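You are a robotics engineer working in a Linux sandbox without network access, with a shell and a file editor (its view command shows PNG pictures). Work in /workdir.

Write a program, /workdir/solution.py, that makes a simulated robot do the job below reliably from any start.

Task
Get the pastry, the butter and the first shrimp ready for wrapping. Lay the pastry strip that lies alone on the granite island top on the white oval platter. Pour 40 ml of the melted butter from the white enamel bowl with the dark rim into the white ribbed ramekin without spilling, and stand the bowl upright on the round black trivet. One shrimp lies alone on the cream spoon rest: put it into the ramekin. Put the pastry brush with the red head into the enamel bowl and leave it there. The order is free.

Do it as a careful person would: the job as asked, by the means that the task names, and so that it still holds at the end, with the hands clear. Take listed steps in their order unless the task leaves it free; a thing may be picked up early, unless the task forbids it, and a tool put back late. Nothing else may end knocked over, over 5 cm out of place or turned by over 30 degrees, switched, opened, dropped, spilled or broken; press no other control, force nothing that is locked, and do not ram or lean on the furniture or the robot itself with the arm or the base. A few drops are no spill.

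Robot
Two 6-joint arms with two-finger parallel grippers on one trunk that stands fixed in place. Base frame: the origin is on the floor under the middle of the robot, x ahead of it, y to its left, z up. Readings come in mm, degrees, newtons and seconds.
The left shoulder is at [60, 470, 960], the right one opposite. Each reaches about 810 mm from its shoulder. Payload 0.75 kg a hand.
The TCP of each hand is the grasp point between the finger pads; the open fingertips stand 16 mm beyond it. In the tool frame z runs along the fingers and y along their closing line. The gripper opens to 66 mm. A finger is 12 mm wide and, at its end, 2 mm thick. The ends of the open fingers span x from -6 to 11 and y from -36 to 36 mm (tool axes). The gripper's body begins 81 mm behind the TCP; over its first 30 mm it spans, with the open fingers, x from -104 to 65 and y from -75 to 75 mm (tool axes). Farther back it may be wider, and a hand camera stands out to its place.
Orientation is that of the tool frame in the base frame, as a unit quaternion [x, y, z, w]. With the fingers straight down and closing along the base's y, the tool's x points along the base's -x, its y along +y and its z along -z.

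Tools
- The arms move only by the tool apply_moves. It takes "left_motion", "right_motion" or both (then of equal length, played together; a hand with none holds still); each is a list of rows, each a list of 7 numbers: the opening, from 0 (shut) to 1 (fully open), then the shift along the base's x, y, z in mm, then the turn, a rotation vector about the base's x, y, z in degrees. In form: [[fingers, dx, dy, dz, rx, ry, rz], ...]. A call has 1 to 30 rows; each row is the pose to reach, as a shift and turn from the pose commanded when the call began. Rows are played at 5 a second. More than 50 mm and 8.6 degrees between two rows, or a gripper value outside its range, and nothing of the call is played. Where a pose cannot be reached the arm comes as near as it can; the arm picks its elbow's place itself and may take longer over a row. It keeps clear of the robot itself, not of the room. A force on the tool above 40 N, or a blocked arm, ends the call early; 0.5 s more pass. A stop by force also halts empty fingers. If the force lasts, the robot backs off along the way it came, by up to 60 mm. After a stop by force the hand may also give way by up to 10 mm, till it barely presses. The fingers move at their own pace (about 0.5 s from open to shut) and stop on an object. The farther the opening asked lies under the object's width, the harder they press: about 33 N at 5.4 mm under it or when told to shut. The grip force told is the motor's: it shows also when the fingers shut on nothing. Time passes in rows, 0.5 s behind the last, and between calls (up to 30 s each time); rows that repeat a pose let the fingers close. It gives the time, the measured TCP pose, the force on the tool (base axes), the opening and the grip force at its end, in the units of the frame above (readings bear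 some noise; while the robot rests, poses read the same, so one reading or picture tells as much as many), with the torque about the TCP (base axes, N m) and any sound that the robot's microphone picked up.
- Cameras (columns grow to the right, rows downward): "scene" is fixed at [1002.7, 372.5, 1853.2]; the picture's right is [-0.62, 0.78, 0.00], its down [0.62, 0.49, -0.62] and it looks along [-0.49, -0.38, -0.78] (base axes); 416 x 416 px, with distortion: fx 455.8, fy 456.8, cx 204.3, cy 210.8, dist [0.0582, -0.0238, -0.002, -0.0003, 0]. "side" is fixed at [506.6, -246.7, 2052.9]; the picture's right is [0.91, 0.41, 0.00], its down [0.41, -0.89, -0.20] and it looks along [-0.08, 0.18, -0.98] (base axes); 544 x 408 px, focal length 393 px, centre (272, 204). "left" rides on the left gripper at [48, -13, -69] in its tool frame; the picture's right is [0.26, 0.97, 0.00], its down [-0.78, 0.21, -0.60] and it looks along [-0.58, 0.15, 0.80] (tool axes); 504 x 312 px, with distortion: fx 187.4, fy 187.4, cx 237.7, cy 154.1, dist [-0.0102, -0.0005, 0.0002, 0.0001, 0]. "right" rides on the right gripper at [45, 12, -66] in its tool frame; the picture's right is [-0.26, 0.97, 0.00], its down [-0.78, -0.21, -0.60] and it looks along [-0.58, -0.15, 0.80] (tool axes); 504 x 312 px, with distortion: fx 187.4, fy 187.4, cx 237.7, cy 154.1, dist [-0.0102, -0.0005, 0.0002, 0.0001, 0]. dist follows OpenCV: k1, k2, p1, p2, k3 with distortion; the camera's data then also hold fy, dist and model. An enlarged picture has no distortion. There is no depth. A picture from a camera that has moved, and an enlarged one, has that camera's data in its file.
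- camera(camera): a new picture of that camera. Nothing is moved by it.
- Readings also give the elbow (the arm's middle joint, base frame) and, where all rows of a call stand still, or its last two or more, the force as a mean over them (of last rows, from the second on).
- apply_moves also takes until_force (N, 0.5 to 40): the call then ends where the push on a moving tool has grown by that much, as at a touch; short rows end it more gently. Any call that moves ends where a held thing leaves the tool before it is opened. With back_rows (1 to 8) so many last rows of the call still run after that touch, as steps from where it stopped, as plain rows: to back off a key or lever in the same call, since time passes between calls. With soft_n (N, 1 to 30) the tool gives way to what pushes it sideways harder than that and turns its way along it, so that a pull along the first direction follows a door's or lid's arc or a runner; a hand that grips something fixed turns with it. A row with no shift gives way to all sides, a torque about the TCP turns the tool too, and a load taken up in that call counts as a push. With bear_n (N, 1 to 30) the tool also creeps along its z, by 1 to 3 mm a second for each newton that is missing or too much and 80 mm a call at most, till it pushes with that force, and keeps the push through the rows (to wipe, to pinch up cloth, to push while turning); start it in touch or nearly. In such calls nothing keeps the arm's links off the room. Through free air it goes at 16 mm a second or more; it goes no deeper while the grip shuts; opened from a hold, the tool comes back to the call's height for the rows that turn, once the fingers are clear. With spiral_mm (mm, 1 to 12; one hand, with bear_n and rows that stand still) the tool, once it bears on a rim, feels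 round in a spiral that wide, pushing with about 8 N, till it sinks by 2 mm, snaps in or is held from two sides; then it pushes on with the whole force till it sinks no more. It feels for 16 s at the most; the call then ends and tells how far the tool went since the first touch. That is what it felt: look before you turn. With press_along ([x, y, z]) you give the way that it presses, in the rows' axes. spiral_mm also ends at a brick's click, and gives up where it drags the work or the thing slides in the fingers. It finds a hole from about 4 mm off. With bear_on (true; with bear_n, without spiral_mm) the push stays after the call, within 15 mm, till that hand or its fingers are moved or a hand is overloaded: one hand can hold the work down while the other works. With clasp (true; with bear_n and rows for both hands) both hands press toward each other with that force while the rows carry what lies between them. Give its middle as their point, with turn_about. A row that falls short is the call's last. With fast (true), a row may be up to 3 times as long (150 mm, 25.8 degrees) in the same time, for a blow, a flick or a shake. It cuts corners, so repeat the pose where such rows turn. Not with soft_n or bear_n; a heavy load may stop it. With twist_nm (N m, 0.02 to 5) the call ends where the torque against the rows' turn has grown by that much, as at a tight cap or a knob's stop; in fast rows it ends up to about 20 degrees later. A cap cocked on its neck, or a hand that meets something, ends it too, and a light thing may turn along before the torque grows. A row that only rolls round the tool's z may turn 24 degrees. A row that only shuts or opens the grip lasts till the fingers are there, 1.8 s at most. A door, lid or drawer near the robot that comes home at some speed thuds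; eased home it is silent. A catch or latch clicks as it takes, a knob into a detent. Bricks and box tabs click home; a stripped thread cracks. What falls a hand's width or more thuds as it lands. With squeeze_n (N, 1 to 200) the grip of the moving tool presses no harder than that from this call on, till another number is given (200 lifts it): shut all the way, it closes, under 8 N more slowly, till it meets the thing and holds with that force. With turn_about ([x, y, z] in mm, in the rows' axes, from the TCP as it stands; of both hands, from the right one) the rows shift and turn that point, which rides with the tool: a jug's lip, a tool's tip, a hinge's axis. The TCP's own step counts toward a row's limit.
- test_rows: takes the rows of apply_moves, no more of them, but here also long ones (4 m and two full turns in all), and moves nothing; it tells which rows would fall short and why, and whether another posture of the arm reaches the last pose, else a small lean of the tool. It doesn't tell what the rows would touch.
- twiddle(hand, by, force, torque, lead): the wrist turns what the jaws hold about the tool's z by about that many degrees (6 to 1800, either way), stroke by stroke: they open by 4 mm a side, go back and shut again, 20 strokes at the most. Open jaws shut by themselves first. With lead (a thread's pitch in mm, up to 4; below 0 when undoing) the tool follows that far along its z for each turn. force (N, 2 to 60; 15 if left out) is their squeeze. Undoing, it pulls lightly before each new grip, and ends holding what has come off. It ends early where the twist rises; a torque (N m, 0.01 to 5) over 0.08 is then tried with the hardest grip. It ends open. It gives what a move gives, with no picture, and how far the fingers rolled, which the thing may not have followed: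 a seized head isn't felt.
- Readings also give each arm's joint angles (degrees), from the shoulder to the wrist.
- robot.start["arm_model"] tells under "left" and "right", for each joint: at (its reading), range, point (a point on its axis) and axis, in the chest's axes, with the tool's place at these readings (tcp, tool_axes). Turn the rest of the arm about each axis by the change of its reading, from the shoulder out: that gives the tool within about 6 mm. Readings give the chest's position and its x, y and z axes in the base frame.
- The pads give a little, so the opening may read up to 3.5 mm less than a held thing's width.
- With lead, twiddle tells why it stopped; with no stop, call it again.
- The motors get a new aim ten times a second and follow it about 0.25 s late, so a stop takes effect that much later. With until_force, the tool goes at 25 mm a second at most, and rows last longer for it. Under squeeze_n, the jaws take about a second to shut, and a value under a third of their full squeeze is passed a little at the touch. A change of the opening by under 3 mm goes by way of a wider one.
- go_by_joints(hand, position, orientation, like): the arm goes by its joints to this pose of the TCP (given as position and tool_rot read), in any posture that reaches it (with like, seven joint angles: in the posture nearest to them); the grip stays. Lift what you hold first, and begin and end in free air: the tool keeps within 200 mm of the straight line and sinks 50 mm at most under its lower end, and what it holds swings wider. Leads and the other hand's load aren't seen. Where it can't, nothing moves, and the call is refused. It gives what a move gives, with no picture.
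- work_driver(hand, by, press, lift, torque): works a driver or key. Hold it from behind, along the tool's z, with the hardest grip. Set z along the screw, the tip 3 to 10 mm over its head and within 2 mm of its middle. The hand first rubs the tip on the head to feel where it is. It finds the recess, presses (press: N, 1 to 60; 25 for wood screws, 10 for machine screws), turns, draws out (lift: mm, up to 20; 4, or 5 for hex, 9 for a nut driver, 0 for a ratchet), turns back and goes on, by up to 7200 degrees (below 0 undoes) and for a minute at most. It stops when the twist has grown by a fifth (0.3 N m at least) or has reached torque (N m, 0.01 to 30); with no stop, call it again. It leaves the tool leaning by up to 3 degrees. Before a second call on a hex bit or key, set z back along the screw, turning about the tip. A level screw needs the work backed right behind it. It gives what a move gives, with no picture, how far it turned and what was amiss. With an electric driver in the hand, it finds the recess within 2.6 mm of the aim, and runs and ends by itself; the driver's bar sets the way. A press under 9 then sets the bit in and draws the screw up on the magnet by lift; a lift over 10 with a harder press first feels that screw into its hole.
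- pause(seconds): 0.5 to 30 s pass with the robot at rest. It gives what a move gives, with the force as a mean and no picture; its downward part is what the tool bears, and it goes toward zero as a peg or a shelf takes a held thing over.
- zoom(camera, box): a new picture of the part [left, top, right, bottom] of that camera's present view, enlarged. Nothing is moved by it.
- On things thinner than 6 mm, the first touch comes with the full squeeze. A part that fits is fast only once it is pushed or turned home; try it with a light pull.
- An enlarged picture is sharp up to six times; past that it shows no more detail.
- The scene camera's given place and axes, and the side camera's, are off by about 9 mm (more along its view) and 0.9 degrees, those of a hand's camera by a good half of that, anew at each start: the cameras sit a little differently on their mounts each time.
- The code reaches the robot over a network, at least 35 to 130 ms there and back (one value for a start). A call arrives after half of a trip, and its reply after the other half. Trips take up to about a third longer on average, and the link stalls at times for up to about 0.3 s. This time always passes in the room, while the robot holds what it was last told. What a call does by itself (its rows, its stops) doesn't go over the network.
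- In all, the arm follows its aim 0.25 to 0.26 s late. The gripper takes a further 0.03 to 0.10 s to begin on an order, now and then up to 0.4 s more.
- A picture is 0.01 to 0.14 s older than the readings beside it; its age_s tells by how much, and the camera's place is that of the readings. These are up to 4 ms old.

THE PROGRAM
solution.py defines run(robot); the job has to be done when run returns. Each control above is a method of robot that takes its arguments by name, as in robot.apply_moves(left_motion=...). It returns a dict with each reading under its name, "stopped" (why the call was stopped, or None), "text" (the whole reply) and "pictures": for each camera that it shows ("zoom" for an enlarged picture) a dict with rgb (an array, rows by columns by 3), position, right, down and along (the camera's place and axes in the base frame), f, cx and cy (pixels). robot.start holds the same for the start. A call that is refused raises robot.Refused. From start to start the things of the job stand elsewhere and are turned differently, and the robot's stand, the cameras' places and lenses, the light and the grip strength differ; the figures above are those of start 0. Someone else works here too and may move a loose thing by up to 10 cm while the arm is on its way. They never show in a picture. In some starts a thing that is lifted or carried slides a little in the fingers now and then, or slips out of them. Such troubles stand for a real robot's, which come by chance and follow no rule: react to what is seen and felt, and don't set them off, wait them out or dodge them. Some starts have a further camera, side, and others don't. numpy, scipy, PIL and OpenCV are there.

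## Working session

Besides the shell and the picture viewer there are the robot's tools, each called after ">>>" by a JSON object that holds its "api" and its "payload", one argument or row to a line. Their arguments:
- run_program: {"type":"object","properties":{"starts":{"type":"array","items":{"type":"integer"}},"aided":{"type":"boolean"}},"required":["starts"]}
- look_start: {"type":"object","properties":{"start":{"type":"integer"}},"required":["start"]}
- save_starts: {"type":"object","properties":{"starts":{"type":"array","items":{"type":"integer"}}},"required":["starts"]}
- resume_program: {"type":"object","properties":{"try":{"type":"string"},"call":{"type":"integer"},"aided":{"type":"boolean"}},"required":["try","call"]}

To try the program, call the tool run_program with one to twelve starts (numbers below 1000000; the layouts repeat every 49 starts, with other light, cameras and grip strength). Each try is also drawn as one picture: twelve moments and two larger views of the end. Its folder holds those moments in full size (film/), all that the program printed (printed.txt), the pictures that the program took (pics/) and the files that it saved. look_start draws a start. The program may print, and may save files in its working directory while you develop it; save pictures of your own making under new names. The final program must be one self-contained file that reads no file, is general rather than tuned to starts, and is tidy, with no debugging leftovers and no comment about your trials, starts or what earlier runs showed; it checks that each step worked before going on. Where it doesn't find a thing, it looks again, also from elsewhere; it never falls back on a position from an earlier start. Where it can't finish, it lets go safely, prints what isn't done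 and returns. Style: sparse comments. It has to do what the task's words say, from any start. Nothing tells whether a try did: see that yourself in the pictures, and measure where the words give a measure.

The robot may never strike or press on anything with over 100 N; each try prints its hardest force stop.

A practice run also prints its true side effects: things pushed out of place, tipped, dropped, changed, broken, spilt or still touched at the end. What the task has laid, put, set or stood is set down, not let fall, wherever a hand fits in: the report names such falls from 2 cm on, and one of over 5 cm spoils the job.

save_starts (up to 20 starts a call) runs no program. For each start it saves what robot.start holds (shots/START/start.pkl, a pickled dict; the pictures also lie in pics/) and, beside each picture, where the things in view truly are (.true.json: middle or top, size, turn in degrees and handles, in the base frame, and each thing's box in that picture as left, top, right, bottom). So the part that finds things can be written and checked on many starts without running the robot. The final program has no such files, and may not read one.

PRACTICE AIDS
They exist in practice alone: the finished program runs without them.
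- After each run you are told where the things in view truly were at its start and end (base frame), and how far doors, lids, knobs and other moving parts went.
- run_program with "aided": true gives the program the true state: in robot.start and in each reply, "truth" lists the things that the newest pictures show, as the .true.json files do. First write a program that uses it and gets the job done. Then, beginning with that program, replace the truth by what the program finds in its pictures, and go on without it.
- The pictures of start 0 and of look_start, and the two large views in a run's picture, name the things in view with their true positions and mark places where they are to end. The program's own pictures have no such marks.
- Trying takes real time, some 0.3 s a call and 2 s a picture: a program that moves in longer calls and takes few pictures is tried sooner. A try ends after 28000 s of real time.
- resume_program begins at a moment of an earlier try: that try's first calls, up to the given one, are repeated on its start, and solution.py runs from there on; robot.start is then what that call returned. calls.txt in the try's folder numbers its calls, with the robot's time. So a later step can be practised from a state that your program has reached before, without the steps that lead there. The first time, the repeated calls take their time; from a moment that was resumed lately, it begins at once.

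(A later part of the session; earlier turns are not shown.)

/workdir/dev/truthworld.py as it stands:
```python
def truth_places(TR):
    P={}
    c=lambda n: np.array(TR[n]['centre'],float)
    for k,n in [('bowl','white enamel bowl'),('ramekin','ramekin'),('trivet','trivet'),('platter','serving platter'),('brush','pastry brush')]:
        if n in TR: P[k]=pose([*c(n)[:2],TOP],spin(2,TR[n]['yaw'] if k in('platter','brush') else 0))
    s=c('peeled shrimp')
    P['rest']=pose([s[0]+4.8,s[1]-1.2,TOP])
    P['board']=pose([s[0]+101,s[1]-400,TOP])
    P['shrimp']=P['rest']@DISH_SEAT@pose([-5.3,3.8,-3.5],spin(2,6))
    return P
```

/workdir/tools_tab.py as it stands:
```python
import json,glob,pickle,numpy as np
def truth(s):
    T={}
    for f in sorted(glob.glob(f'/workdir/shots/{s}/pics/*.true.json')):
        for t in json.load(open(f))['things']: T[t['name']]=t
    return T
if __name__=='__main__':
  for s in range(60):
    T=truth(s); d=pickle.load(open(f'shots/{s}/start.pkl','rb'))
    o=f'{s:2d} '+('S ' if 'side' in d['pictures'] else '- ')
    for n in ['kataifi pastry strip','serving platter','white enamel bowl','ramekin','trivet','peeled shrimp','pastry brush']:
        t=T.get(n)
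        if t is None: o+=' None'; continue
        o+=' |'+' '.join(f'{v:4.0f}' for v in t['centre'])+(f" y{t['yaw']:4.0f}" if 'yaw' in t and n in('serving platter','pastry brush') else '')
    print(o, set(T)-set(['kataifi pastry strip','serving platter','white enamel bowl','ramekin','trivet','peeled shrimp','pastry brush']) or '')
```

```bash
cd /workdir && cat src/g_plan.py
```

```text
# ---------------------------------------------------------------- planning

Plan = collections.namedtuple("Plan", "score hand pose place", defaults=(None, None, None))
NO_PLAN = Plan(-np.inf)
OPENING = {"strip": 56.0, "bowl": 44.0, "ramekin": 30.0, "shrimp": 30.0, "brush": 44.0}
HOVER = 5.0  # flat things are planned with the fingertips this far over the ground, which is then felt for


def combinations(*values):
    return [a.ravel() for a in np.meshgrid(*values, indexing="ij")]


def best(plans, purpose=None):
    plan = max([NO_PLAN, *plans], key=lambda plan: plan.score)
    if purpose and plan.pose is None and plan.place is None:
        raise Failed(f"there is no room or reach to {purpose}")
    return plan


def comfort(hand, T):
    """0 for poses far from the joints' limits and from a stretched elbow, down to minus infinity out of reach."""
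    q = inverse(hand, T)
    slack = np.minimum(3 * joint_room(q), q[..., 2] - 25)
    return np.where(slack > 4, 2 * np.log(np.clip(slack, 4, 30) / 30), -np.inf)


def spare(hand, T, width, places):
    """By how much the arm keeps farther from things than it needs to."""
    centres, radii = arm_balls(hand, T)
    least = np.minimum((centres[..., 2] - radii).min(-1) - TOP, clearance(centres, places, radii)) - 6
    free = least > -2
    fingers = carry(T[free], np.concatenate(finger_points(width)))
    least[free] = np.min([least[free], clearance(fingers, without(places, "rest")) - 4,
                          3 * clearance(fingers, only(places, "rest")) - 3], 0)
    return least


def safety(hand, T, width, places, heights=(0, 14, 45)):
    """0 for poses that the arm comes down to with room to spare, down to minus infinity if it would touch."""
    room = np.full(len(T), 12.0)
    for height in heights:
        free = room > -2
        room[free] = np.minimum(room[free], spare(hand, above(hand, T[free], height), width, places))
    return np.where(room > -2, np.interp(room, [-2, 0, 4, 12], [-8.5, -3, -0.5, 0]), -np.inf)


def ranked(hand, T, merit, width, places, count=1):
    """The indices and scores of the best tool poses, best first."""
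    bound = merit + comfort(hand, T)
    order, score = np.argsort(-bound)[:np.isfinite(bound).sum()], np.full(len(T), -np.inf)
    for first in range(0, len(order), 300):
        part = order[first:first + 300]
        score[part] = bound[part] + safety(hand, T[part], width, places)
        if (score > bound[part[-1]] - 0.5).sum() >= count:
            break
    top = np.argsort(-score)[:min(count, np.isfinite(score).sum())]
    return zip(top, score[top])


def choose(hand, T, merit, width, places):
    return best(Plan(score, hand, T[i]) for i, score in ranked(hand, T, merit, width, places))


def plan_put(hand, held, spots, merit, width, places):
    """The best of the poses spots for a thing that has the pose held in the tool frame."""
    T = spots @ np.linalg.inv(held)
    return best(Plan(score, hand, T[i], spots[i]) for i, score in ranked(hand, T, merit, width, places))


def pinches(skews, banks):
    """Tool poses with the fingertips' middle at the origin that close across x, with their skew and bank."""
    skew, bank, lean, flip = combinations(skews, banks, np.arange(-75.0, 76, 3), [0.0, 180])
    return pose(np.zeros(3), spin(2, skew) @ spin(0, bank) @ attitude(0, lean, flip)) @ pose([-2.5, 0, -16]), skew, bank


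def flat_pinches(point, along, places):
    """Pinches across a flat thing, with the fingertips just over what it lies on, and their merits."""
    grips, skew, _ = pinches([-10.0, 0, 10], [0.0])
    T = pose([*point[:2], ground(point, places) + HOVER], spin(2, along)) @ grips
    T[:, 2, 3] += 6.5 * abs(T[:, 2, 0])
    return T, -(skew / 10) ** 2 - 3 * (1 + T[:, 2, 2])


def rim_grips(radius, height, flare, slant, side):
    """Tool poses in a vessel's frame that pinch its wall at bearing 0, slanting along the wall."""
    return pose([radius, 0, height], spin(1, flare) @ spin(0, slant) @ spin(1, 180) @ spin(2, side))


def around(place, step):
    yaw = np.arange(0.0, 360, step)
    return place @ pose(np.zeros(3), spin(2, yaw))


def plan_viewpoint(arm, point, places, distances, elevation, azimuth=None, others=None):
    """A pose from which a hand's camera sees a point, clear of the other arm (at the poses others)."""
    wanted = elevation, distances[0]
    around_it, elevation, roll, aside, distance = combinations(
        np.arange(0.0, 360, 15), wanted[0] + np.arange(-30, 13, 6.0), np.arange(0.0, 360, 30), [12.0, 22], distances)
    sight = attitude(around_it + 180, 90 - elevation, roll)
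    R = sight @ spin(1, aside)
    T = pose(point - distance[:, None] * sight[:, :, 2] - R @ arm.mount[:3, 3], R)
    merit = -abs(elevation - wanted[0]) / 8 - (aside - 12) / 10 - 3 * np.log(distance / wanted[1])
    merit += comfort(arm.hand, T) - abs(arm.joints(T) - arm.q).max(1) / 120
    if azimuth is not None:
        merit -= (wrap(around_it - azimuth) / 25) ** 2 + abs(elevation - wanted[0]) / 4
    order = np.argsort(-merit)[:np.isfinite(merit).sum()]
    for first in range(0, len(order), 100):
        part = order[first:first + 100]
        free = (spare(arm.hand, T[part], FULL_OPENING, places) > 20) & (arm.other.gap_to(T[part], others) > 40)
        if free.any():
            return Plan(merit[part[free][0]], arm.hand, T[part[free][0]])
    return NO_PLAN


# the pastry strip

STRIP_LENGTH, STRIP_HOLD, STRIP_PULL = 212.0, 30.0, 45.0


def plan_strip_grasp(points, places):
    """A pinch near one of the strip's ends; its place has x running along the strip."""
    plans = []
    for spot, hand in itertools.product(strip_ends(points, STRIP_HOLD), HANDS):
        T, merit = flat_pinches(spot[:3, 3], bearing(spot[:3, 0]), places)
        merit += comfort(hand, shifted(T, 15 * UP - STRIP_PULL * spot[:3, 0]))
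        for i, score in ranked(hand, T, merit, OPENING["strip"], places):
            drape = plan_drape(hand, np.linalg.inv(T[i]) @ spot, places)
            plans.append(Plan(score + drape.score, hand, T[i], spot))
    return best(plans, "take the pastry")


def within_reach(hand, T):
    """The pose T, pitched and leant away from the shoulder as little as the arm's reach allows."""
    pitch, lean = combinations(np.arange(-40.0, 41, 8), np.arange(0.0, 46, 5))
    sideways = unit(np.cross(T[:3, 3] - SHOULDER[hand], UP))
    options = pose(T[:3, 3], turn(lean[:, None] * sideways) @ T[:3, :3] @ spin(1, pitch))
    score = comfort(hand, options) - (pitch / 40) ** 2 - (lean / 30) ** 2
    return Plan(score.max(), hand, options[score.argmax()])


def plan_drape(hand, held, places):
    """The poses at which the hanging strip first touches the platter (place) and is let go (pose)."""
    plans, hanging = [], STRIP_LENGTH - STRIP_HOLD
    for way in around(places["platter"] @ pose([0, 0, PLATTER_FLOOR]), 180):
        pitch, yaw = combinations(np.arange(-30.0, 31, 6), [-8.0, 0, 8])
        spots = way @ pose(np.zeros(3), spin(2, yaw)) @ pose([STRIP_HOLD - STRIP_LENGTH / 2, 0, 0], spin(1, pitch))
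        spots[:, 2, 3] += 3
        end = plan_put(hand, held, spots, -abs(pitch) / 20 - abs(yaw) / 8, 30, places)
        if end is not NO_PLAN:
            start = within_reach(hand, shifted(end.pose, hanging * (way[:3, 0] + UP)))
            plans.append(Plan(end.score + start.score, hand, end.pose, start.pose))
    return best(plans)


# the bowl

def bowl_pose(rim_centre, yaw, way, tilt):
    """The bowl at carrying height, tipped toward the bearing way."""
    R = spin(2, way) @ spin(1, tilt) @ spin(2, yaw - way)
    p = rim_centre - BOWL_HEIGHT * R[..., 2]
    p[..., 2] = CARRY_HEIGHT - (R[..., 2, :] @ SHAPES["bowl"].skin.T).min(-1)
    return pose(p, R)


def pouring(ramekin, yaw, way, tilt):
    """The bowl tipped with its lip just short of the ramekin's middle."""
    back = 16 + BOWL_RIM * np.cos(np.radians(tilt))
    return bowl_pose(ramekin[:3, 3] - back[..., None] * heading(way), yaw, way, tilt)


def plan_pour(hand, held, places):
    """The score, the bowl's yaw and the bearing to pour toward, facing the other hand's camera."""
    way, offset = combinations(np.arange(-60.0, 61, 10), np.arange(90.0, 151, 15))
    score = -(way / 30) ** 2 - ((offset - 120) / 30) ** 2
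    side = 1 if hand == "right" else -1
    way = side * (150 + way)
    for tilt in (25, 45, 62):
        bowls = pouring(places["ramekin"], way + side * offset, way, np.full(len(way), tilt))
        T = bowls @ np.linalg.inv(held)
        score += (comfort(hand, T) + safety(hand, T, 6, without(places, "bowl"), [0])) / 2
        score[clearance(carry(bowls, SHAPES["bowl"].skin), without(places, "bowl")) < 8] = -np.inf
    i = score.argmax()
    return score[i], way[i] + side * offset[i], way[i]


def plan_bowl_stand(hand, held, yaw, places):
    spots = around(places["trivet"] @ pose([0, 0, TRIVET_HEIGHT]), 10)
    merit = -abs(wrap(bearing(spots[:, :3, 0]) - yaw)) / 60
    return plan_put(hand, held, spots, merit, OPENING["bowl"], without(places, "bowl"))


def plan_bowl_grasp(places):
    """A pinch of the bowl's wall from which it can be poured and then stood on the trivet."""
    plans, bowls = [], around(places["bowl"], 5)
    for hand, slant, side in itertools.product(HANDS, (40, 25, 10), (-90, 90)):
        grip = rim_grips(73.4, 60.4, BOWL_FLARE, slant * (1 if hand == "right" else -1), side)
        score, yaw, _ = plan_pour(hand, np.linalg.inv(grip), places)
        score += plan_bowl_stand(hand, np.linalg.inv(grip), yaw, places).score - (40 - slant) / 20
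        merit = score - abs(wrap(bearing(bowls[:, :3, 0]) - yaw)) / 60
        plans.append(plan_put(hand, np.linalg.inv(grip), bowls, merit, OPENING["bowl"], places))
    return best(plans, "take the bowl")


# the shrimp and the ramekin

def shrimp_grasps(places):
    """The best pinches across the shrimp's body, were the ramekin not there; place is where the pinch turns it."""
    grips, skew, bank = pinches(np.arange(-32, 33, 8.0), np.arange(-24, 25, 8.0))
    i, depth = combinations(range(1, 12), [4.0, 2.0, 0.0])
    upright = spin(2, bearing(np.gradient(SHRIMP, axis=0))[i]) @ spin(0, 180 * (places["shrimp"][2, 2] < 0))
    spots = places["shrimp"] @ pose(SHRIMP[i], upright) @ pose(-depth[:, None] * UP)
    T = (spots[:, None] @ grips).reshape(-1, 4, 4)
    merit = -((skew / 21) ** 2 + (bank / 21) ** 2 + (0.15 * (4 - depth) ** 2 + 0.07 * (i - 5.5) ** 2)[:, None]).ravel()
    plans = []
    for hand in HANDS:
        for k, _ in ranked(hand, T, merit, OPENING["shrimp"], without(places, "shrimp", "ramekin"), 200):
            spot, turned = spots[k // len(grips)], pose(np.zeros(3), spin(2, skew[k % len(grips)]))
            plans.append(Plan(merit[k], hand, T[k], spot @ turned @ np.linalg.inv(spot) @ places["shrimp"]))
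    return plans


def plan_shrimp_grasp(grasps, places):
    plans = []
    for hand, group in itertools.groupby(grasps, lambda plan: plan.hand):
        merit, _, T, turned = map(np.array, zip(*group))
        plans += [Plan(score, hand, T[i], turned[i])
                  for i, score in ranked(hand, T, merit, OPENING["shrimp"], without(places, "shrimp"))]
    return best(plans)


def plan_shrimp_put(hand, held, places):
    yaw, roll, pitch, drop = combinations(np.arange(0.0, 360, 15), *[np.arange(-36.0, 37, 12)] * 2, np.arange(0, 31, 6))
    R = spin(2, yaw) @ spin(0, roll + 180 * (held[2, 2] > 0)) @ spin(1, pitch)
    body = SHRIMP @ np.swapaxes(R, 1, 2)
    p = places["ramekin"][:3, 3] - R @ SHRIMP_MIDDLE
    p[:, 2] = places["ramekin"][2, 3] + RAMEKIN_FLOOR + 8 + drop - body[..., 2].min(1)
    fall = drop + body[..., 2].mean(1) - body[..., 2].min(1)
    return plan_put(hand, held, pose(p, R), -(fall / 12) ** 2, 24, without(places, "shrimp"))


def plan_ramekin_move(target, places):
    """A pinch of the ramekin's rim with which it can be set down at the target."""
    slant, side, depth = combinations(np.arange(-52.0, 53, 4), [-90.0, 90], [4.0, 1, -2])
    grips = rim_grips(42, RAMEKIN_HEIGHT, 0, slant, side)
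    grips[:, :3, 3] += grips[:, :3, 2] * [0, 9, 0] - depth[:, None] * UP
    T = (around(places["ramekin"], 10)[:, None] @ grips).reshape(-1, 4, 4)
    there, plans = shifted(T, target - places["ramekin"][:3, 3]), []
    for hand in HANDS:
        merit = -np.tile(abs(slant) / 40 + (4 - depth) / 4, 36)
        merit = merit + comfort(hand, there)
        free = np.isfinite(merit)
        merit[free] += safety(hand, there[free], OPENING["ramekin"], without(places, "ramekin", "shrimp"), [0])
        plans.append(choose(hand, T, merit, OPENING["ramekin"], places)._replace(place=places["ramekin"]))
    return best(plans)


def plan_room_for_shrimp(grasps, places):
    """Where the ramekin had best stand while the shrimp is taken."""
    home, options = places["ramekin"][:3, 3], [(plan_shrimp_grasp(grasps, places).score, 0, 0)]
    for distance, way in zip(*combinations([25, 38, 60, 80, 100, 125], np.arange(0, 360, 15))):
        path = pose(home + np.linspace(15, distance, 5)[:, None] * heading(way))
        if clearance(carry(path, SHAPES["ramekin"].skin), without(places, "ramekin")).min() > 6:
            score = plan_shrimp_grasp(grasps, {**places, "ramekin": path[-1]}).score
            options.append((score - distance / 100 - 0.7 * (distance > 40), distance, way))
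    plans = []
    for score, distance, way in sorted(options, reverse=True)[:8]:
        target = home + distance * heading(way)
        plans.append(Plan(score + (plan_ramekin_move(target, places).score / 2 if distance else 0), place=target))
    return best(plans, "take the shrimp").place


# the brush

def plan_brush_put(hand, held, places):
    """The head on the bowl's floor, the handle over its rim."""
    spots = around(places["bowl"], 10) @ pose([30, 0, 6], spin(1, 34)) @ pose([-BRUSH_LENGTH, 0, 0])
    return plan_put(hand, held, spots, 0, 34, without(places, "brush"))


def plan_brush_grasp(places):
    plans, brush = [], places["brush"]
    for hand, along in itertools.product(HANDS, (-58, -74)):
        T, merit = flat_pinches(brush[:3, 3] + along * brush[:3, 0], bearing(brush[:3, 0]), places)
        for i, score in ranked(hand, T, merit - abs(along + 58) / 20, OPENING["brush"], without(places, "brush"), 15):
            score += plan_brush_put(hand, np.linalg.inv(shifted(T[i], -HOVER * UP)) @ brush, places).score
            plans.append(Plan(score, hand, T[i], brush))
    return best(plans, "take the brush")
```

```bash
cd /workdir && cat src/h_scene.py src/i_job.py
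```

```text
# ---------------------------------------------------------------- keeping track of the things

THINGS = ("bowl", "ramekin", "rest", "platter", "trivet", "brush", "shrimp")
SURE = {"trivet": 0.45, "rest": 0.55, "shrimp": 0.5}  # the least support that is believed, where it is not 0.6
REGION = pose(MIDDLE), (320, 540)


class Scene:
    """Finds the things and checks that they stay where they were found."""

    def __init__(self, rig):
        self.rig, self.places = rig, rig.places
        self.strip = None  # the points that the pastry covers while it lies on the top
        self.stone = {}  # the granite's tints in each camera
        self.lost = {}  # where things left the hand

    def survey(self):
        rig = self.rig
        for arm in rig.arms.values():
            arm.jump(PARK * MIRROR[arm.hand])
        fixed, shots = {name: rig.tiles(name) for name in rig.fixed}, []
        for shift in (0, -8, 4):
            shots += rig.sweep(STATIONS + [shift, 0, 0, 0, 0, 2 * shift])
            if min(rig.calibration.fit(fixed, shots).values()) >= 5:
                break
        else:
            raise Failed("the cameras cannot be calibrated")
        granite = Grid((380, -600), (640, 560), 6).at(TOP)
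        for name in rig.first:
            views = fixed.get(name) or [shot for shot in shots if shot.name == name]
            self.stone[name] = np.nanmedian(tint_map(views, granite), (0, 1))
        rig.sweep([PARK])
        for name in rig.fixed:
            board = find_board(rig.snap(name), self.stone[name])
            if board is not None:
                self.places["board"] = board
        self.update(shots)

    def overview(self):
        return [tile for name in self.rig.fixed for tile in self.rig.tiles(name)] + [self.rig.snap(h) for h in HANDS]

    def roam(self):
        spots = Grid((400, -450), (601, 451), 200).at(TOP).reshape(-1, 3)
        return [view for spot in spots for view in self.look_at(spot, 260, 300)]

    def look_at(self, point, radius, distance=220):
        """Pictures of a point from every camera, after the best placed free hand has gone near it."""
        plans = []
        for arm in self.rig.arms.values():
            if not arm.load:
                others = None if arm.other.load else arm.other.poses(PARK * MIRROR[arm.other.hand])[None]
                plans.append(plan_viewpoint(arm, point, self.places, distance * np.array([1, 1.3, 1.7]), 72, None, others))
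        self.point_camera(best(plans))
        return self.rig.views(point, radius)

    def point_camera(self, plan):
        if plan.pose is not None:
            arm = self.rig.arms[plan.hand]
            arm.travel(arm.joints(plan.pose))
            arm.opening = 1.0
            arm.move(arm.joints(plan.pose), 25)

    def clear_of_taller(self, name, views):
        taller = only(self.places, *THINGS[:THINGS.index(name)]) if name in ("trivet", "brush") else {}
        return [view.apart_from({**taller, **self.rig.loads()}) for view in views]

    def grounds(self, name):
        """The planes on which a thing may lie, each with how far it extends."""
        places = self.places
        trivet = [(places["trivet"] @ pose([0, 0, TRIVET_HEIGHT]), (80, 80))] if "trivet" in places else []
        if name != "shrimp":
            return [REGION] + (trivet if name in ("bowl", "brush") else [])
        if "rest" not in places:
            return []
        near = pose(self.lost.get(name, places["rest"][:3, 3]) * [1, 1, 0] + TOP * UP)
        level = [(near, (130, 130)), *trivet]
        level += [(places["platter"] @ pose([0, 0, PLATTER_FLOOR]), (110, 75))] if "platter" in places else []
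        planes = [(places["rest"] @ DISH_SEAT @ pose([0, 0, -3.5]), (20, 20))]
        planes += [(T @ pose(7 * UP), reach) for T, reach in level]
        return [(T @ pose(np.zeros(3), spin(0, flip)), reach) for T, reach in planes for flip in (0, 180)]

    def search(self, name, views):
        """Poses at which the thing may be, with their support, the likeliest first."""
        views, found = self.clear_of_taller(name, views), []
        for plane, reach in self.grounds(name):
            found += OUTLINES[name].find(views, plane, reach)
            if max(support for _, support, _ in found) > 0.72:
                break
        return sorted(((T, support) for T, support, _ in found if support > 0.3), key=lambda found: -found[1])

    def stays(self, name, views):
        """False if the pictures show that the thing is not where it was."""
        views, place = self.clear_of_taller(name, views), self.places[name]
        T = OUTLINES[name].refine(views, place)
        support, seen = OUTLINES[name].support(views, T)
        return seen < 0.35 or (support > 0.8 * SURE.get(name, 0.6) * seen and gap(T, place) < 6)

    def update(self, more_views=()):
        """Looks over the top and searches for whatever is not where it was."""
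        views = self.overview() + list(more_views)
        for name in THINGS[:-1]:
            if not self.holder(name) and not (name in self.places and self.stays(name, views)):
                self.places.pop(name, None)
                for T, support in self.search(name, views)[:1]:
                    if support > 0.8 * SURE.get(name, 0.6):
                        self.places[name] = T

    def holder(self, name):
        return next((arm for arm in self.rig.arms.values() if arm.load == name), None)

    def guesses(self, name):
        if name in self.places:
            yield self.places[name]
        for look in (self.overview, self.roam):
            yield from (T for T, _ in self.search(name, look())[:3])

    def inspect(self, name):
        """Finds a thing's exact pose from close by."""
        outline = OUTLINES[name]
        for guess in self.guesses(name):
            views = self.clear_of_taller(name, self.look_at(guess[:3, 3] + 15 * UP, outline.radius + 35))
            T, support, seen = outline.find(views, guess, (16, 16))[0]
            if seen > 0.5 and support > SURE.get(name, 0.6) * seen:
                self.places[name] = T
                return T
        self.places.pop(name, None)
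        raise Failed(f"the {name} cannot be found")

    def pastry(self, views, points):
        others = only(self.places, "bowl", "ramekin", "rest", "brush", "board")
        return pastry_in([view.apart_from(others) for view in views], points, self.stone)

    def strip_in(self, views, plane, reach):
        """The points of the largest patch of pastry, if it is large enough to be the strip."""
        points = Grid(plane[:2, 3] - reach, plane[:2, 3] + reach, 2.0).at(TOP)
        points[..., 2] = ground(points, self.places) + 4
        patch = largest_patch(self.pastry(views, points)[0], 6)
        return points[patch] if 4 * patch.sum() > 2000 else None

    def inspect_strip(self):
        for look in (list, self.overview, self.roam):
            rough = self.strip if look is list else self.strip_in(look(), *REGION)
            if rough is not None:
                self.strip = self.strip_in(self.look_at(rough.mean(0), 170, 260), pose(rough.mean(0)), 170)
                if self.strip is not None:
                    return self.strip
        raise Failed("the pastry cannot be found")

    def strip_stays(self, views):
        pastry, shown = self.pastry(views, Grid(self.strip.min(0), self.strip.max(0) + 1, 2.0).at(self.strip[:, 2].mean()))
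        cells = tuple(np.round((self.strip - self.strip.min(0))[:, :2] / 2).astype(int).T)
        return shown[cells].mean() < 0.3 or pastry[cells].sum() > 0.6 * shown[cells].sum()

    def confirm(self, point):
        """Raises Failed if something near a point has been moved."""
        views = self.rig.views(point, 190)
        for name in THINGS:
            if name in self.places and np.linalg.norm(self.places[name][:2, 3] - point[:2]) < 110 + OUTLINES[name].radius:
                if not self.stays(name, views):
                    raise Failed(f"the {name} has moved")
        if self.strip is not None and np.linalg.norm(self.strip - point, axis=1).min() < 40:
            if not self.strip_stays(views):
                raise Failed("the pastry has moved")


# ---------------------------------------------------------------- the job

BUTTER, ML_PER_DEGREE = 40.0, 5.5
GRIPS = {  # the opening asked, the squeeze, and the least and greatest opening with the thing between the fingers
    "strip": (12, 5, -1, 30), "bowl": (0, 200, 1.5, 10), "ramekin": (0, 200, 1.2, 10), "shrimp": (0, 5, 3, 26),
    "brush": (0, 200, 8, 26)}


class Job:
    def __init__(self, robot):
        self.rig = Rig(robot)
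        self.scene, self.places = Scene(self.rig), self.rig.places
        self.volume = 0.0  # of the butter in the ramekin, as last measured
        self.set_aside = np.zeros(3)  # by how much the ramekin has been shifted
        self.taken_at = {}
        self.upset = False  # whether something has failed since the last look round

    # taking and putting

    def approach(self, arm, T):
        """Brings the hand to just over the pose T while the other hand's camera watches."""
        q, point = arm.joints(T), T[:3, 3]
        poses = arm.poses(raised(arm.hand, q, np.array([0.0, 70, 140])))
        self.scene.point_camera(plan_viewpoint(arm.other, point, self.places, [300, 380, 460], 55, None, poses))
        arm.travel(q)
        self.scene.confirm(point)
        arm.move(raised(arm.hand, q, 25), 12)
        arm.settle(above(arm.hand, T, 25))
        self.scene.confirm(point)

    def descend(self, arm, T, beyond):
        """Goes down to the pose T and feels on for as much as beyond."""
        self.approach(arm, T)
        if arm.lower(T[2, 3] - beyond) > T[2, 3] + 10:
            raise Failed("something is in the hand's way")

    def take(self, name, plan, beyond=0.0):
        arm, (width, squeeze, least, most) = self.rig.arms[plan.hand], GRIPS[name]
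        arm.set_fingers(OPENING[name])
        self.descend(arm, plan.pose, beyond)
        arm.set_fingers(width, squeeze)
        if not least < arm.width < most:
            arm.set_fingers(OPENING[name])
            raise Failed(f"the fingers missed the {name}")
        arm.load, arm.held, self.taken_at[name] = name, np.linalg.inv(arm.tool) @ plan.place, arm.tool
        self.places.pop(name, None)
        return arm

    def release(self, arm, width):
        arm.set_fingers(width)
        if arm.load in SHAPES:
            self.places[arm.load] = arm.tool @ arm.held
        arm.load = None
        arm.lift(45)

    def put(self, arm, plan, width):
        self.descend(arm, best([plan], f"put the {arm.load} down").pose, 8)
        self.release(arm, width)
        return plan.place

    def regard(self, arm):
        """Finds out how the load now sits in the fingers."""
        outline, T = OUTLINES[arm.load], arm.tool @ arm.held
        views = self.rig.views(carry(T, outline.points).mean(0), outline.radius + 30)
        T = outline.refine([view for view in views if view.name != arm.hand], T, TILTS, (12, 8, 5, 3, 2))
        support, seen = outline.support(views, T)
        if seen > 0.5 and support > 0.55 * seen:
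            arm.held = np.linalg.inv(arm.tool) @ T

    # the pastry

    def pastry_laid(self):
        if self.scene.holder("strip"):
            return False
        points, platter = self.scene.inspect_strip(), self.scene.inspect("platter")
        local = carry(np.linalg.inv(platter), points)
        return np.mean(np.hypot(local[:, 0], local[:, 1] / PLATTER_OVAL) < PLATTER_LENGTH - 3) > 0.97

    def take_strip(self):
        plan = plan_strip_grasp(self.scene.strip, self.places)
        arm = self.take("strip", plan, HOVER + 7)
        self.scene.strip, along = None, plan.place[:3, 0]
        arm.held = np.linalg.inv(plan.pose) @ plan.place
        T = shifted(arm.tool, 15 * UP - STRIP_PULL * along)
        arm.glide(T, 6)
        arm.glide(within_reach(arm.hand, shifted(T, 190 * UP + 110 * along)).pose, 12)
        return arm

    def lay_pastry(self):
        arm = self.scene.holder("strip") or self.take_strip()
        plan = best([plan_drape(arm.hand, arm.held, self.places)], "lay the pastry")
        arm.travel(arm.joints(plan.place))
        self.scene.confirm(self.places["platter"][:3, 3])
        arm.glide(plan.place)
        arm.glide(above(arm.hand, plan.pose, 15))
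        arm.lower(plan.pose[2, 3])
        self.release(arm, 40)

    # the butter

    def butter_poured(self):
        return self.volume > BUTTER - 3

    def take_bowl(self):
        for name in ("trivet", "ramekin", "bowl"):
            self.scene.inspect(name)
        arm = self.take("bowl", plan_bowl_grasp(self.places))
        arm.lift(CARRY_HEIGHT - TOP, 5)
        return arm

    def measure(self, viewer):
        view = self.rig.look(viewer.hand, self.places["ramekin"][:3, 3] + 25 * UP, 58)
        if not view or not self.scene.stays("ramekin", [view]):
            raise Failed("the ramekin has moved")
        self.volume = butter_volume(view, self.places["ramekin"])

    def pour_butter(self):
        arm = self.scene.holder("bowl") or self.take_bowl()
        ramekin = self.scene.inspect("ramekin")
        self.regard(arm)
        score, yaw, way = plan_pour(arm.hand, arm.held, self.places)
        if not np.isfinite(score):
            raise Failed("there is no room or reach to pour")

        def tipped(tilt):
            return pouring(ramekin, yaw, way, np.array(tilt, float)) @ np.linalg.inv(arm.held)

        arm.travel(arm.joints(tipped(25)))
        azimuth = way - np.sign(way) * 25
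        self.scene.point_camera(best([plan_viewpoint(arm.other, ramekin[:3, 3] + 25 * UP, self.places, [210, 250], 42,
                                                     azimuth, tipped([25, 45, 62]))], "watch the butter"))
        self.regard(arm)
        arm.glide(tipped(30), 5)
        self.regard(arm)
        tilt = 32.0
        try:
            self.measure(arm.other)
            while not self.butter_poured():
                while self.volume < BUTTER - 2.5:
                    tilt += np.clip((BUTTER - self.volume - 8) / ML_PER_DEGREE / 3, 0.4, 2)
                    if tilt > 95:
                        raise Failed("the bowl is empty")
                    arm.glide(tipped(tilt), 4)
                    self.rig.wait(0.7)
                    self.measure(arm.other)
                arm.follow([arm.joints(tipped(tilt - 8))])
                self.rig.wait(1.5)
                self.measure(arm.other)
        finally:
            arm.glide(tipped(25), 6)

    def bowl_stands(self):
        if self.scene.holder("bowl"):
            return False
        bowl = self.scene.inspect("bowl")
        return "trivet" in self.places and np.linalg.norm(bowl[:2, 3] - self.places["trivet"][:2, 3]) < 30

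    def stand_bowl(self):
        arm = self.scene.holder("bowl") or self.take_bowl()
        self.scene.inspect("trivet")
        self.regard(arm)
        yaw = bearing((arm.tool @ arm.held)[:3, 0])
        self.places["bowl"] = self.put(arm, plan_bowl_stand(arm.hand, arm.held, yaw, self.places), OPENING["bowl"])

    # the shrimp

    def shrimp_in(self):
        return "shrimp" in self.taken_at and not self.scene.holder("shrimp") and "shrimp" not in self.scene.lost

    def move_ramekin(self, shift):
        start = self.scene.inspect("ramekin")
        arm = self.take("ramekin", best([plan_ramekin_move(start[:3, 3] + shift, self.places)], "move the ramekin"))
        self.put(arm, Plan(0, arm.hand, shifted(arm.tool, shift), shifted(start, shift)), OPENING["ramekin"])
        self.places["ramekin"] = shifted(start, shift)
        self.set_aside += shift

    def take_shrimp(self):
        for name in ("ramekin", "rest", "shrimp"):
            self.scene.inspect(name)
        shift = plan_room_for_shrimp(shrimp_grasps(self.places), self.places) - self.places["ramekin"][:3, 3]
        if shift.any():
            self.move_ramekin(shift)
            for name in ("ramekin", "rest", "shrimp"):
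                self.scene.inspect(name)
        return self.take("shrimp", best([plan_shrimp_grasp(shrimp_grasps(self.places), self.places)], "take the shrimp"))

    def put_shrimp(self):
        arm = self.scene.holder("shrimp") or self.take_shrimp()
        self.scene.lost.pop("shrimp", None)
        self.put(arm, plan_shrimp_put(arm.hand, arm.held, self.places), 24)
        del self.places["shrimp"]
        self.scene.look_at(self.places["ramekin"][:3, 3] + 20 * UP, 75)

    def ramekin_back(self):
        return np.linalg.norm(self.set_aside) < 40

    def return_ramekin(self):
        self.move_ramekin(-self.set_aside)

    # the brush

    def brush_in(self):
        return "brush" in self.taken_at and not self.scene.holder("brush") and "brush" not in self.scene.lost

    def put_brush(self):
        arm = self.scene.holder("brush")
        if not arm:
            for name in ("bowl", "brush"):
                self.scene.inspect(name)
            arm = self.take("brush", plan_brush_grasp(self.places), HOVER + 7)
            arm.lift(CARRY_HEIGHT - TOP)
        self.scene.lost.pop("brush", None)
        self.regard(arm)
        self.put(arm, plan_brush_put(arm.hand, arm.held, self.places), 34)
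        self.scene.look_at(self.places["bowl"][:3, 3] + 40 * UP, 130, 260)

    # trying again and giving up

    def recover(self):
        for arm in self.rig.arms.values():
            if arm.load and arm.width < GRIPS[arm.load][2]:
                self.scene.lost[arm.load] = arm.tool[:3, 3]
                arm.load = None
        for arm in self.rig.arms.values():
            if arm.load:
                arm.follow(arm.route(arm.q))
            else:
                arm.park()
                arm.jump(PARK * MIRROR[arm.hand])
        self.scene.update()
        self.upset = False

    def complete(self, done, act):
        """Tries a step till it is seen to be done; gives what went wrong if it never is."""
        trouble = "it does not stay in place"
        for tries_left in range(6, -1, -1):
            try:
                if self.upset:
                    self.recover()
                if done():
                    return None
                if tries_left:
                    act()
            except Failed as failure:
                trouble, self.upset = str(failure), True
        return trouble

    def let_go(self, *kept):
        """Sets down what the hands hold, if possible where it came from."""
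        for arm in self.rig.arms.values():
            if arm.load and arm.load not in kept:
                with contextlib.suppress(Failed):
                    arm.travel(arm.joints(self.taken_at[arm.load]))
                with contextlib.suppress(Failed):
                    arm.lower(TOP)
                with contextlib.suppress(Failed):
                    self.release(arm, OPENING[arm.load])

    def run(self):
        steps = {"lay the pastry on the platter": (self.pastry_laid, self.lay_pastry),
                 "pour the butter": (self.butter_poured, self.pour_butter),
                 "stand the bowl on the trivet": (self.bowl_stands, self.stand_bowl),
                 "put the shrimp into the ramekin": (self.shrimp_in, self.put_shrimp),
                 "stand the ramekin back": (self.ramekin_back, self.return_ramekin),
                 "put the brush into the bowl": (self.brush_in, self.put_brush)}
        self.scene.survey()
        for step, (done, act) in steps.items():
            trouble = self.complete(done, act)
            if trouble:
                print(f"Not done: {step} ({trouble}).")
                self.let_go(*["bowl"] * (act == self.pour_butter))
        for arm in self.rig.arms.values():
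            arm.park()


def run(robot):
    Job(robot).run()
```

```bash
cd /workdir && cat dev/log.py dev/lib.py dev/ed.py dev/dry.py; ls runs/012_start1 runs/012_start1/film | head -50
```

```text
# ======== development logging
import pickle, time, functools, sys, traceback
np.set_printoptions(linewidth=220, suppress=True, precision=1)
LOG = {'calls': [], 'views': [], 'events': [], 'n': 0, 't': 0.0, 'depth': 0, 'truth': {}}
def _strip(r):
    r = dict(r); r['pictures'] = {k: {a: b for a, b in p.items() if a != 'rgb'} for k, p in r.get('pictures', {}).items()}
    return r
def say(*a): print(f"[{LOG['n']:3d} {LOG['t']:5.1f}]", '  ' * LOG['depth'], *a, flush=True)
class Recorder:
    def __init__(s, robot): s._r = robot; s.start = robot.start; s.Refused = robot.Refused; LOG['start'] = _strip(robot.start)
    def __getattr__(s, name):
        def call(**kw):
            LOG['n'] += 1
            try: r = getattr(s._r, name)(**kw)
            except s.Refused as e:
                LOG['calls'].append((name, kw, str(e))); say('REFUSED', name, e); raise
            LOG['calls'].append((name, kw, _strip(r))); LOG['t'] = r.get('t', LOG['t'])
            for t in r.get('truth', []): LOG['truth'][t['name']] = t
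            if r.get('stopped'): say('STOPPED', r['stopped'], {h: (r[h + '_ft_force'], r[h + '_joint angles']) for h in HANDS})
            for l in r['text'].split('\n'):
                if any(w in l for w in ('short', 'sound', 'heard', 'thud', 'slip', 'slid', 'itself')): say('TEXT', l)
            return r
        return call
def _fmt(o):
    if isinstance(o, Plan): return f"Plan({o.score:.1f} {o.hand} {_fmt(o.pose)} | {_fmt(o.place)})"
    if isinstance(o, Arm): return o.hand
    if isinstance(o, np.ndarray):
        if o.shape == (4, 4): return f"<{o[:3, 3]} x{bearing(o[:3, 0]):.0f} z{np.degrees(np.arccos(np.clip(o[2, 2], -1, 1))):.0f}/{bearing(o[:3, 2]):.0f}>"
        return str(o) if o.size <= 6 else f"pts{len(o)}@{o.reshape(-1, o.shape[-1]).mean(0)}"
    if isinstance(o, (float, np.floating)): return f"{o:.2f}"
    if isinstance(o, (list, tuple)):
        if o and isinstance(o[0], View): return 'views:' + ','.join(v.name[:2] for v in o)
        return '(' + ', '.join(_fmt(x) for x in o[:4]) + ')'
    if isinstance(o, dict): return '{..}'
    if isinstance(o, (Job, Scene, Rig, Calibration)): return ''
    return str(o)[:60]
def trace_fn(owner, name, enter=False, extra=None):
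    f = owner[name] if isinstance(owner, dict) else getattr(owner, name)
    @functools.wraps(f)
    def g(*a, **k):
        head = f"{name}({' '.join(filter(None, (_fmt(x) for x in a)))})"
        if enter: say('>', head); LOG['depth'] += 1
        t0 = time.process_time()
        try: r = f(*a, **k)
        except Failed as e:
            say('FAILED in', name, e) if not hasattr(e, 'said') else 0; e.said = 1; raise
        finally: LOG['depth'] -= enter
        if not enter or r is not None or extra: say(head if not enter else '< ' + name, '->', _fmt(r), extra(r, *a) if extra else '', f'{time.process_time() - t0:.0f}s' if time.process_time() - t0 > 3 else '')
        return r
    if isinstance(owner, dict): owner[name] = g
    else: setattr(owner, name, g)
_support = Outline.support
def _sup(s, views, T):
    r = _support(s, views, T); LOG['sup'] = (T, r); return r
Outline.support = _sup
_find = Outline.find
def _fnd(s, views, g, reach):
    r = _find(s, views, g, reach); LOG['found'] = r; return r
Outline.find = _fnd
_snap = Rig.snap
def _sn(s, name, box=None):
    v = _snap(s, name, box); v.n = LOG['n']
    LOG['views'].append(dict(n=v.n, name=name, tools={h: (a.tool, a.width, a.load, a.held) for h, a in s.arms.items()}, places=dict(s.places), T=v.T, q=v.q)); return v
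Rig.snap = _sn
NAMES = {'bowl': 'white enamel bowl', 'brush': 'pastry brush', 'shrimp': 'peeled shrimp', 'strip': 'kataifi pastry strip', 'platter': 'serving platter', 'ramekin': 'ramekin', 'trivet': 'trivet'}
def _tr(name):
    t = LOG['truth'].get(NAMES.get(name)); return f"TRUE {t['centre']} {t.get('yaw', '')} {t.get('tilt', '')}" if t else ''
def _state(arm): return f"{_fmt(arm.tool)} w{arm.width} q{np.round(arm.q)} e{arm.aim - arm.q} F{arm.rig.reply[arm.hand + '_ft_force']}"
def instrument(G):
    for n in ('take', 'put', 'lay_pastry', 'pour_butter', 'stand_bowl', 'put_shrimp', 'put_brush', 'move_ramekin', 'recover'): trace_fn(Job, n, True)
    for n in ('pastry_laid', 'bowl_stands', 'shrimp_in', 'brush_in'): trace_fn(Job, n)
    trace_fn(Job, 'approach', extra=lambda r, s, arm, T: f"err {arm.tool[:3, 3] - above(arm.hand, T, 25)[:3, 3]} {_state(arm)}")
    trace_fn(Job, 'regard', extra=lambda r, s, arm: f"{_fmt(LOG['sup'])} now {_fmt(arm.tool @ arm.held)} held {_fmt(arm.held)} {_tr(arm.load)}")
    trace_fn(Job, 'measure', extra=lambda r, s, v: f"{s.volume:.1f} ml tilt {_fmt(v.other.tool @ v.other.held)} {_tr('bowl')}")
    trace_fn(Scene, 'inspect', extra=lambda r, s, n: f"{_fmt(LOG['found'][0][1:])} {_tr(n)}")
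    trace_fn(Scene, 'stays', extra=lambda r, s, n, v: f"{_fmt(LOG['sup'][1])} gap {gap(LOG['sup'][0], s.places[n]):.1f}")
    for n in ('search', 'inspect_strip', 'strip_stays', 'point_camera'): trace_fn(Scene, n)
    trace_fn(Calibration, 'fit', extra=lambda r, *a: str(r))
    trace_fn(Arm, 'lower', extra=lambda r, arm, z: _state(arm))
    trace_fn(Arm, 'set_fingers', extra=lambda r, arm, *a: _state(arm))
    for n in ('plan_room_for_shrimp', 'plan_drape_', 'find_board'):
        if n in G: trace_fn(G, n)
instrument(globals())
_run = run
def run(robot):
    try: _run(Recorder(robot))
    except Exception: traceback.print_exc(file=sys.stdout); raise
    finally:
        say('END'); pickle.dump({k: LOG[k] for k in ('start', 'calls', 'views')}, open('log.pkl', 'wb'))
import glob,sys,pickle,time,os
sys.path.insert(0,'/workdir')
from mont import mont
for _f in sorted(glob.glob('/workdir/src/[a-y]_*.py')): exec(compile(open(_f).read(),_f,'exec'))
np.set_printoptions(linewidth=200,suppress=True,precision=2)
def qof(rd,h): return np.delete(rd[h+'_joint angles'],2)*MIRROR[h]
def told(rd,h): return pose(rd[h+'_position'],Rotation.from_quat(rd[h+'_tool_rot']).as_matrix())
def unplain(o):
    if isinstance(o,dict):
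        if '_view' in o:
            v=View.__new__(View); v.__dict__.update(o); return v
        return {k:unplain(v) for k,v in o.items()}
    if isinstance(o,list): return [unplain(v) for v in o]
    return o
def load(run,name='data.pkl'): return unplain(pickle.load(open(f'/workdir/runs/{run}/{name}','rb')))
def gridpic(v,c,half,z,res=0.25,step=10,marks=()):
    g=Grid(np.array(c[:2])-half,np.array(c[:2])+half,res); im=g.mosaic(v if isinstance(v,list) else [v],z)[0][:,:,::-1].copy()
    hx,hy=np.broadcast_to(half,2)
    for t in range(-300,301,step):
        i=int((t+hx)/res); j=int((t+hy)/res)
        if 0<=i<im.shape[0]: im[i,::3]=(255,0,0); cv2.putText(im,str(t),(0,i),0,0.35,(0,255,0))
        if 0<=j<im.shape[1]: im[::3,j]=(255,0,0); cv2.putText(im,str(t),(j,10),0,0.35,(0,255,0))
    for m in marks:
        for p in np.atleast_2d(m):
            s=on_plane((v[0] if isinstance(v,list) else v).T,(v[0] if isinstance(v,list) else v).rays(p[None]),z)[0]; cv2.circle(im,(int((s[1]-g.low[1])/res),int((s[0]-g.low[0])/res)),1,(0,0,255),-1)
    return im
def over(v,pts,k=1.0,gam=0.8):
    im=cv2.resize((255*(v.rgb[:,:,::-1]/255.)**gam).astype(np.uint8),None,fx=k,fy=k,interpolation=cv2.INTER_CUBIC)
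    for n,P in enumerate(pts):
        for u in v.project(np.atleast_2d(P)):
            if abs(u).max()<1e4: cv2.circle(im,(int((u[0]+.5)*k),int((u[1]+.5)*k)),1,[(0,0,255),(0,255,0),(255,0,0),(255,0,255),(0,255,255)][n%5],-1)
    return im
def sub(path, old, new):
    path='/workdir/src/'+path if not path.startswith('/') else path
    s=open(path).read()
    assert s.count(old)==1,(path,old,s.count(old))
    open(path,'w').write(s.replace(old,new))
# kinematic dry run with perception stubbed by the truth
import sys,os,pickle,glob
sys.path.insert(0,'/workdir')
G=globals()
for _f in sorted(glob.glob('/workdir/src/[a-z]_*.py')): exec(compile(open(_f).read(),_f,'exec'))
from tools_tab import truth
exec(open('/workdir/dev/truthworld.py').read())
def told(rd,h): return pose(rd[h+'_position'],Rotation.from_quat(rd[h+'_tool_rot']).as_matrix())
class Fake:
    class Refused(Exception): pass
    def __init__(s,n):
        s.start=pickle.load(open(f'/workdir/shots/{n}/start.pkl','rb'))
        s.T={h:told(s.start,h) for h in HANDS}; s.t=0; s.w={h:66. for h in HANDS}; s.calls=0
    def rep(s,**k):
        r=dict(s.start); r.update(t=s.t,stopped=None,text='',**k); s.calls+=1
        for h in HANDS:
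            q=inverse(h,s.T[h]); q=q-np.array([0,-1.4,-.4,0,-.17,0]); T=forward(h,q)
            r[h+'_position']=T[:3,3]; r[h+'_tool_rot']=Rotation.from_matrix(T[:3,:3]).as_quat(); r[h+'_joint angles']=np.insert(q*MIRROR[h],2,0); r[h+'_gripper_width']=s.w[h]
        return r
    def go_by_joints(s,hand,position,orientation,like): s.T[hand]=pose(position,Rotation.from_quat(orientation).as_matrix()); s.t+=2; return s.rep()
    def apply_moves(s,**k):
        for h in HANDS:
            if h+'_motion' in k:
                m=np.array(k[h+'_motion']); assert 1<=len(m)<=30
                a=np.r_[np.zeros((1,7)),m]; assert np.linalg.norm(np.diff(a[:,1:4],axis=0),axis=1).max()<50
                Rr=turn(a[:,4:]); assert np.linalg.norm(turn_between(Rr[:-1],Rr[1:]),axis=1).max()<8.6
                Ts=pose(s.T[h][:3,3]+m[:,1:4],turn(m[:,4:])@s.T[h][:3,:3]); q=inverse(h,Ts); arm=JOB.rig.arms[h]
                if joint_room(q).min()<0: say('LIMIT',h,q[joint_room(q).argmin()])
                if len(q)>1 and abs(np.diff(q,axis=0)).max()>20: say('JUMP',h,abs(np.diff(q,axis=0)).max(0))
                if arm.load=='bowl':
                    tl=np.degrees(np.arccos((Ts@arm.held)[:,2,2])).max()
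                    if tl>30 and len(m)>8: say('TILT',tl)
                g=arm.other.gap_to(Ts).min()
                if g<10: say('GAP',h,g)
                s.T[h]=Ts[-1]; s.w[h]=max(m[-1,0]*66,9); n=len(m)
        s.t+=n*.2+.6; return s.rep()
    def pause(s,seconds): s.t+=seconds; return s.rep()
    def camera(s,camera): return s.rep()
    def zoom(s,camera,box): return s.rep(pictures={'zoom':s.start['pictures'][camera]})
N=int(sys.argv[1]); TR=truth(N); P=truth_places(TR)
Calibration.fit=lambda *a:{'l':7}
def _upd(s,v=()): s.places.update({k:v for k,v in P.items() if k!='shrimp' and k not in s.places and not s.holder(k)})
Scene.update=_upd
def _insp(s,n):
    T=s.places.setdefault(n,P[n]); s.look_at(T[:3,3],100); LOG['found']=[(T,1.,1.)]; return T
Scene.inspect=_insp
def _strip_i(s):
    k=np.array(TR['kataifi pastry strip']['centre'],float); T=pose([*k[:2],TOP+4],spin(2,-9.5))
    if 'strip' in JOB.taken_at: T=P['platter']
    s.strip=carry(T,Grid((-106,-19),(106,19),2).at(0).reshape(-1,3)); return s.strip
Scene.inspect_strip=_strip_i
Scene.confirm=lambda s,p:None
def _reg(s,a): LOG['sup']=0
Job.regard=_reg
def _m(s,v):
    a=v.other; s.volume=max(s.volume,5.5*(np.degrees(np.arccos((a.tool@a.held)[2,2]))-45.5))
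Job.measure=_m
_ji=Job.__init__
def ji(s,r): G['JOB']=s; _ji(s,r)
Job.__init__=ji
exec(open('/workdir/dev/log.py').read().replace('_strip(','_strp('))
os.chdir('/tmp'); f=Fake(N); run(f); print(f.t,f.calls)
runs/012_start1:
calls.txt
film
film.png
log.pkl
pics
printed.txt
solution.py

runs/012_start1/film:
00_0s.png
01_35s.png
02_98s.png
03_161s.png
04_231s.png
05_325s.png
06_454s.png
07_628s.png
08_816s.png
09_1008s.png
10_1188s.png
11_1365s.png
```

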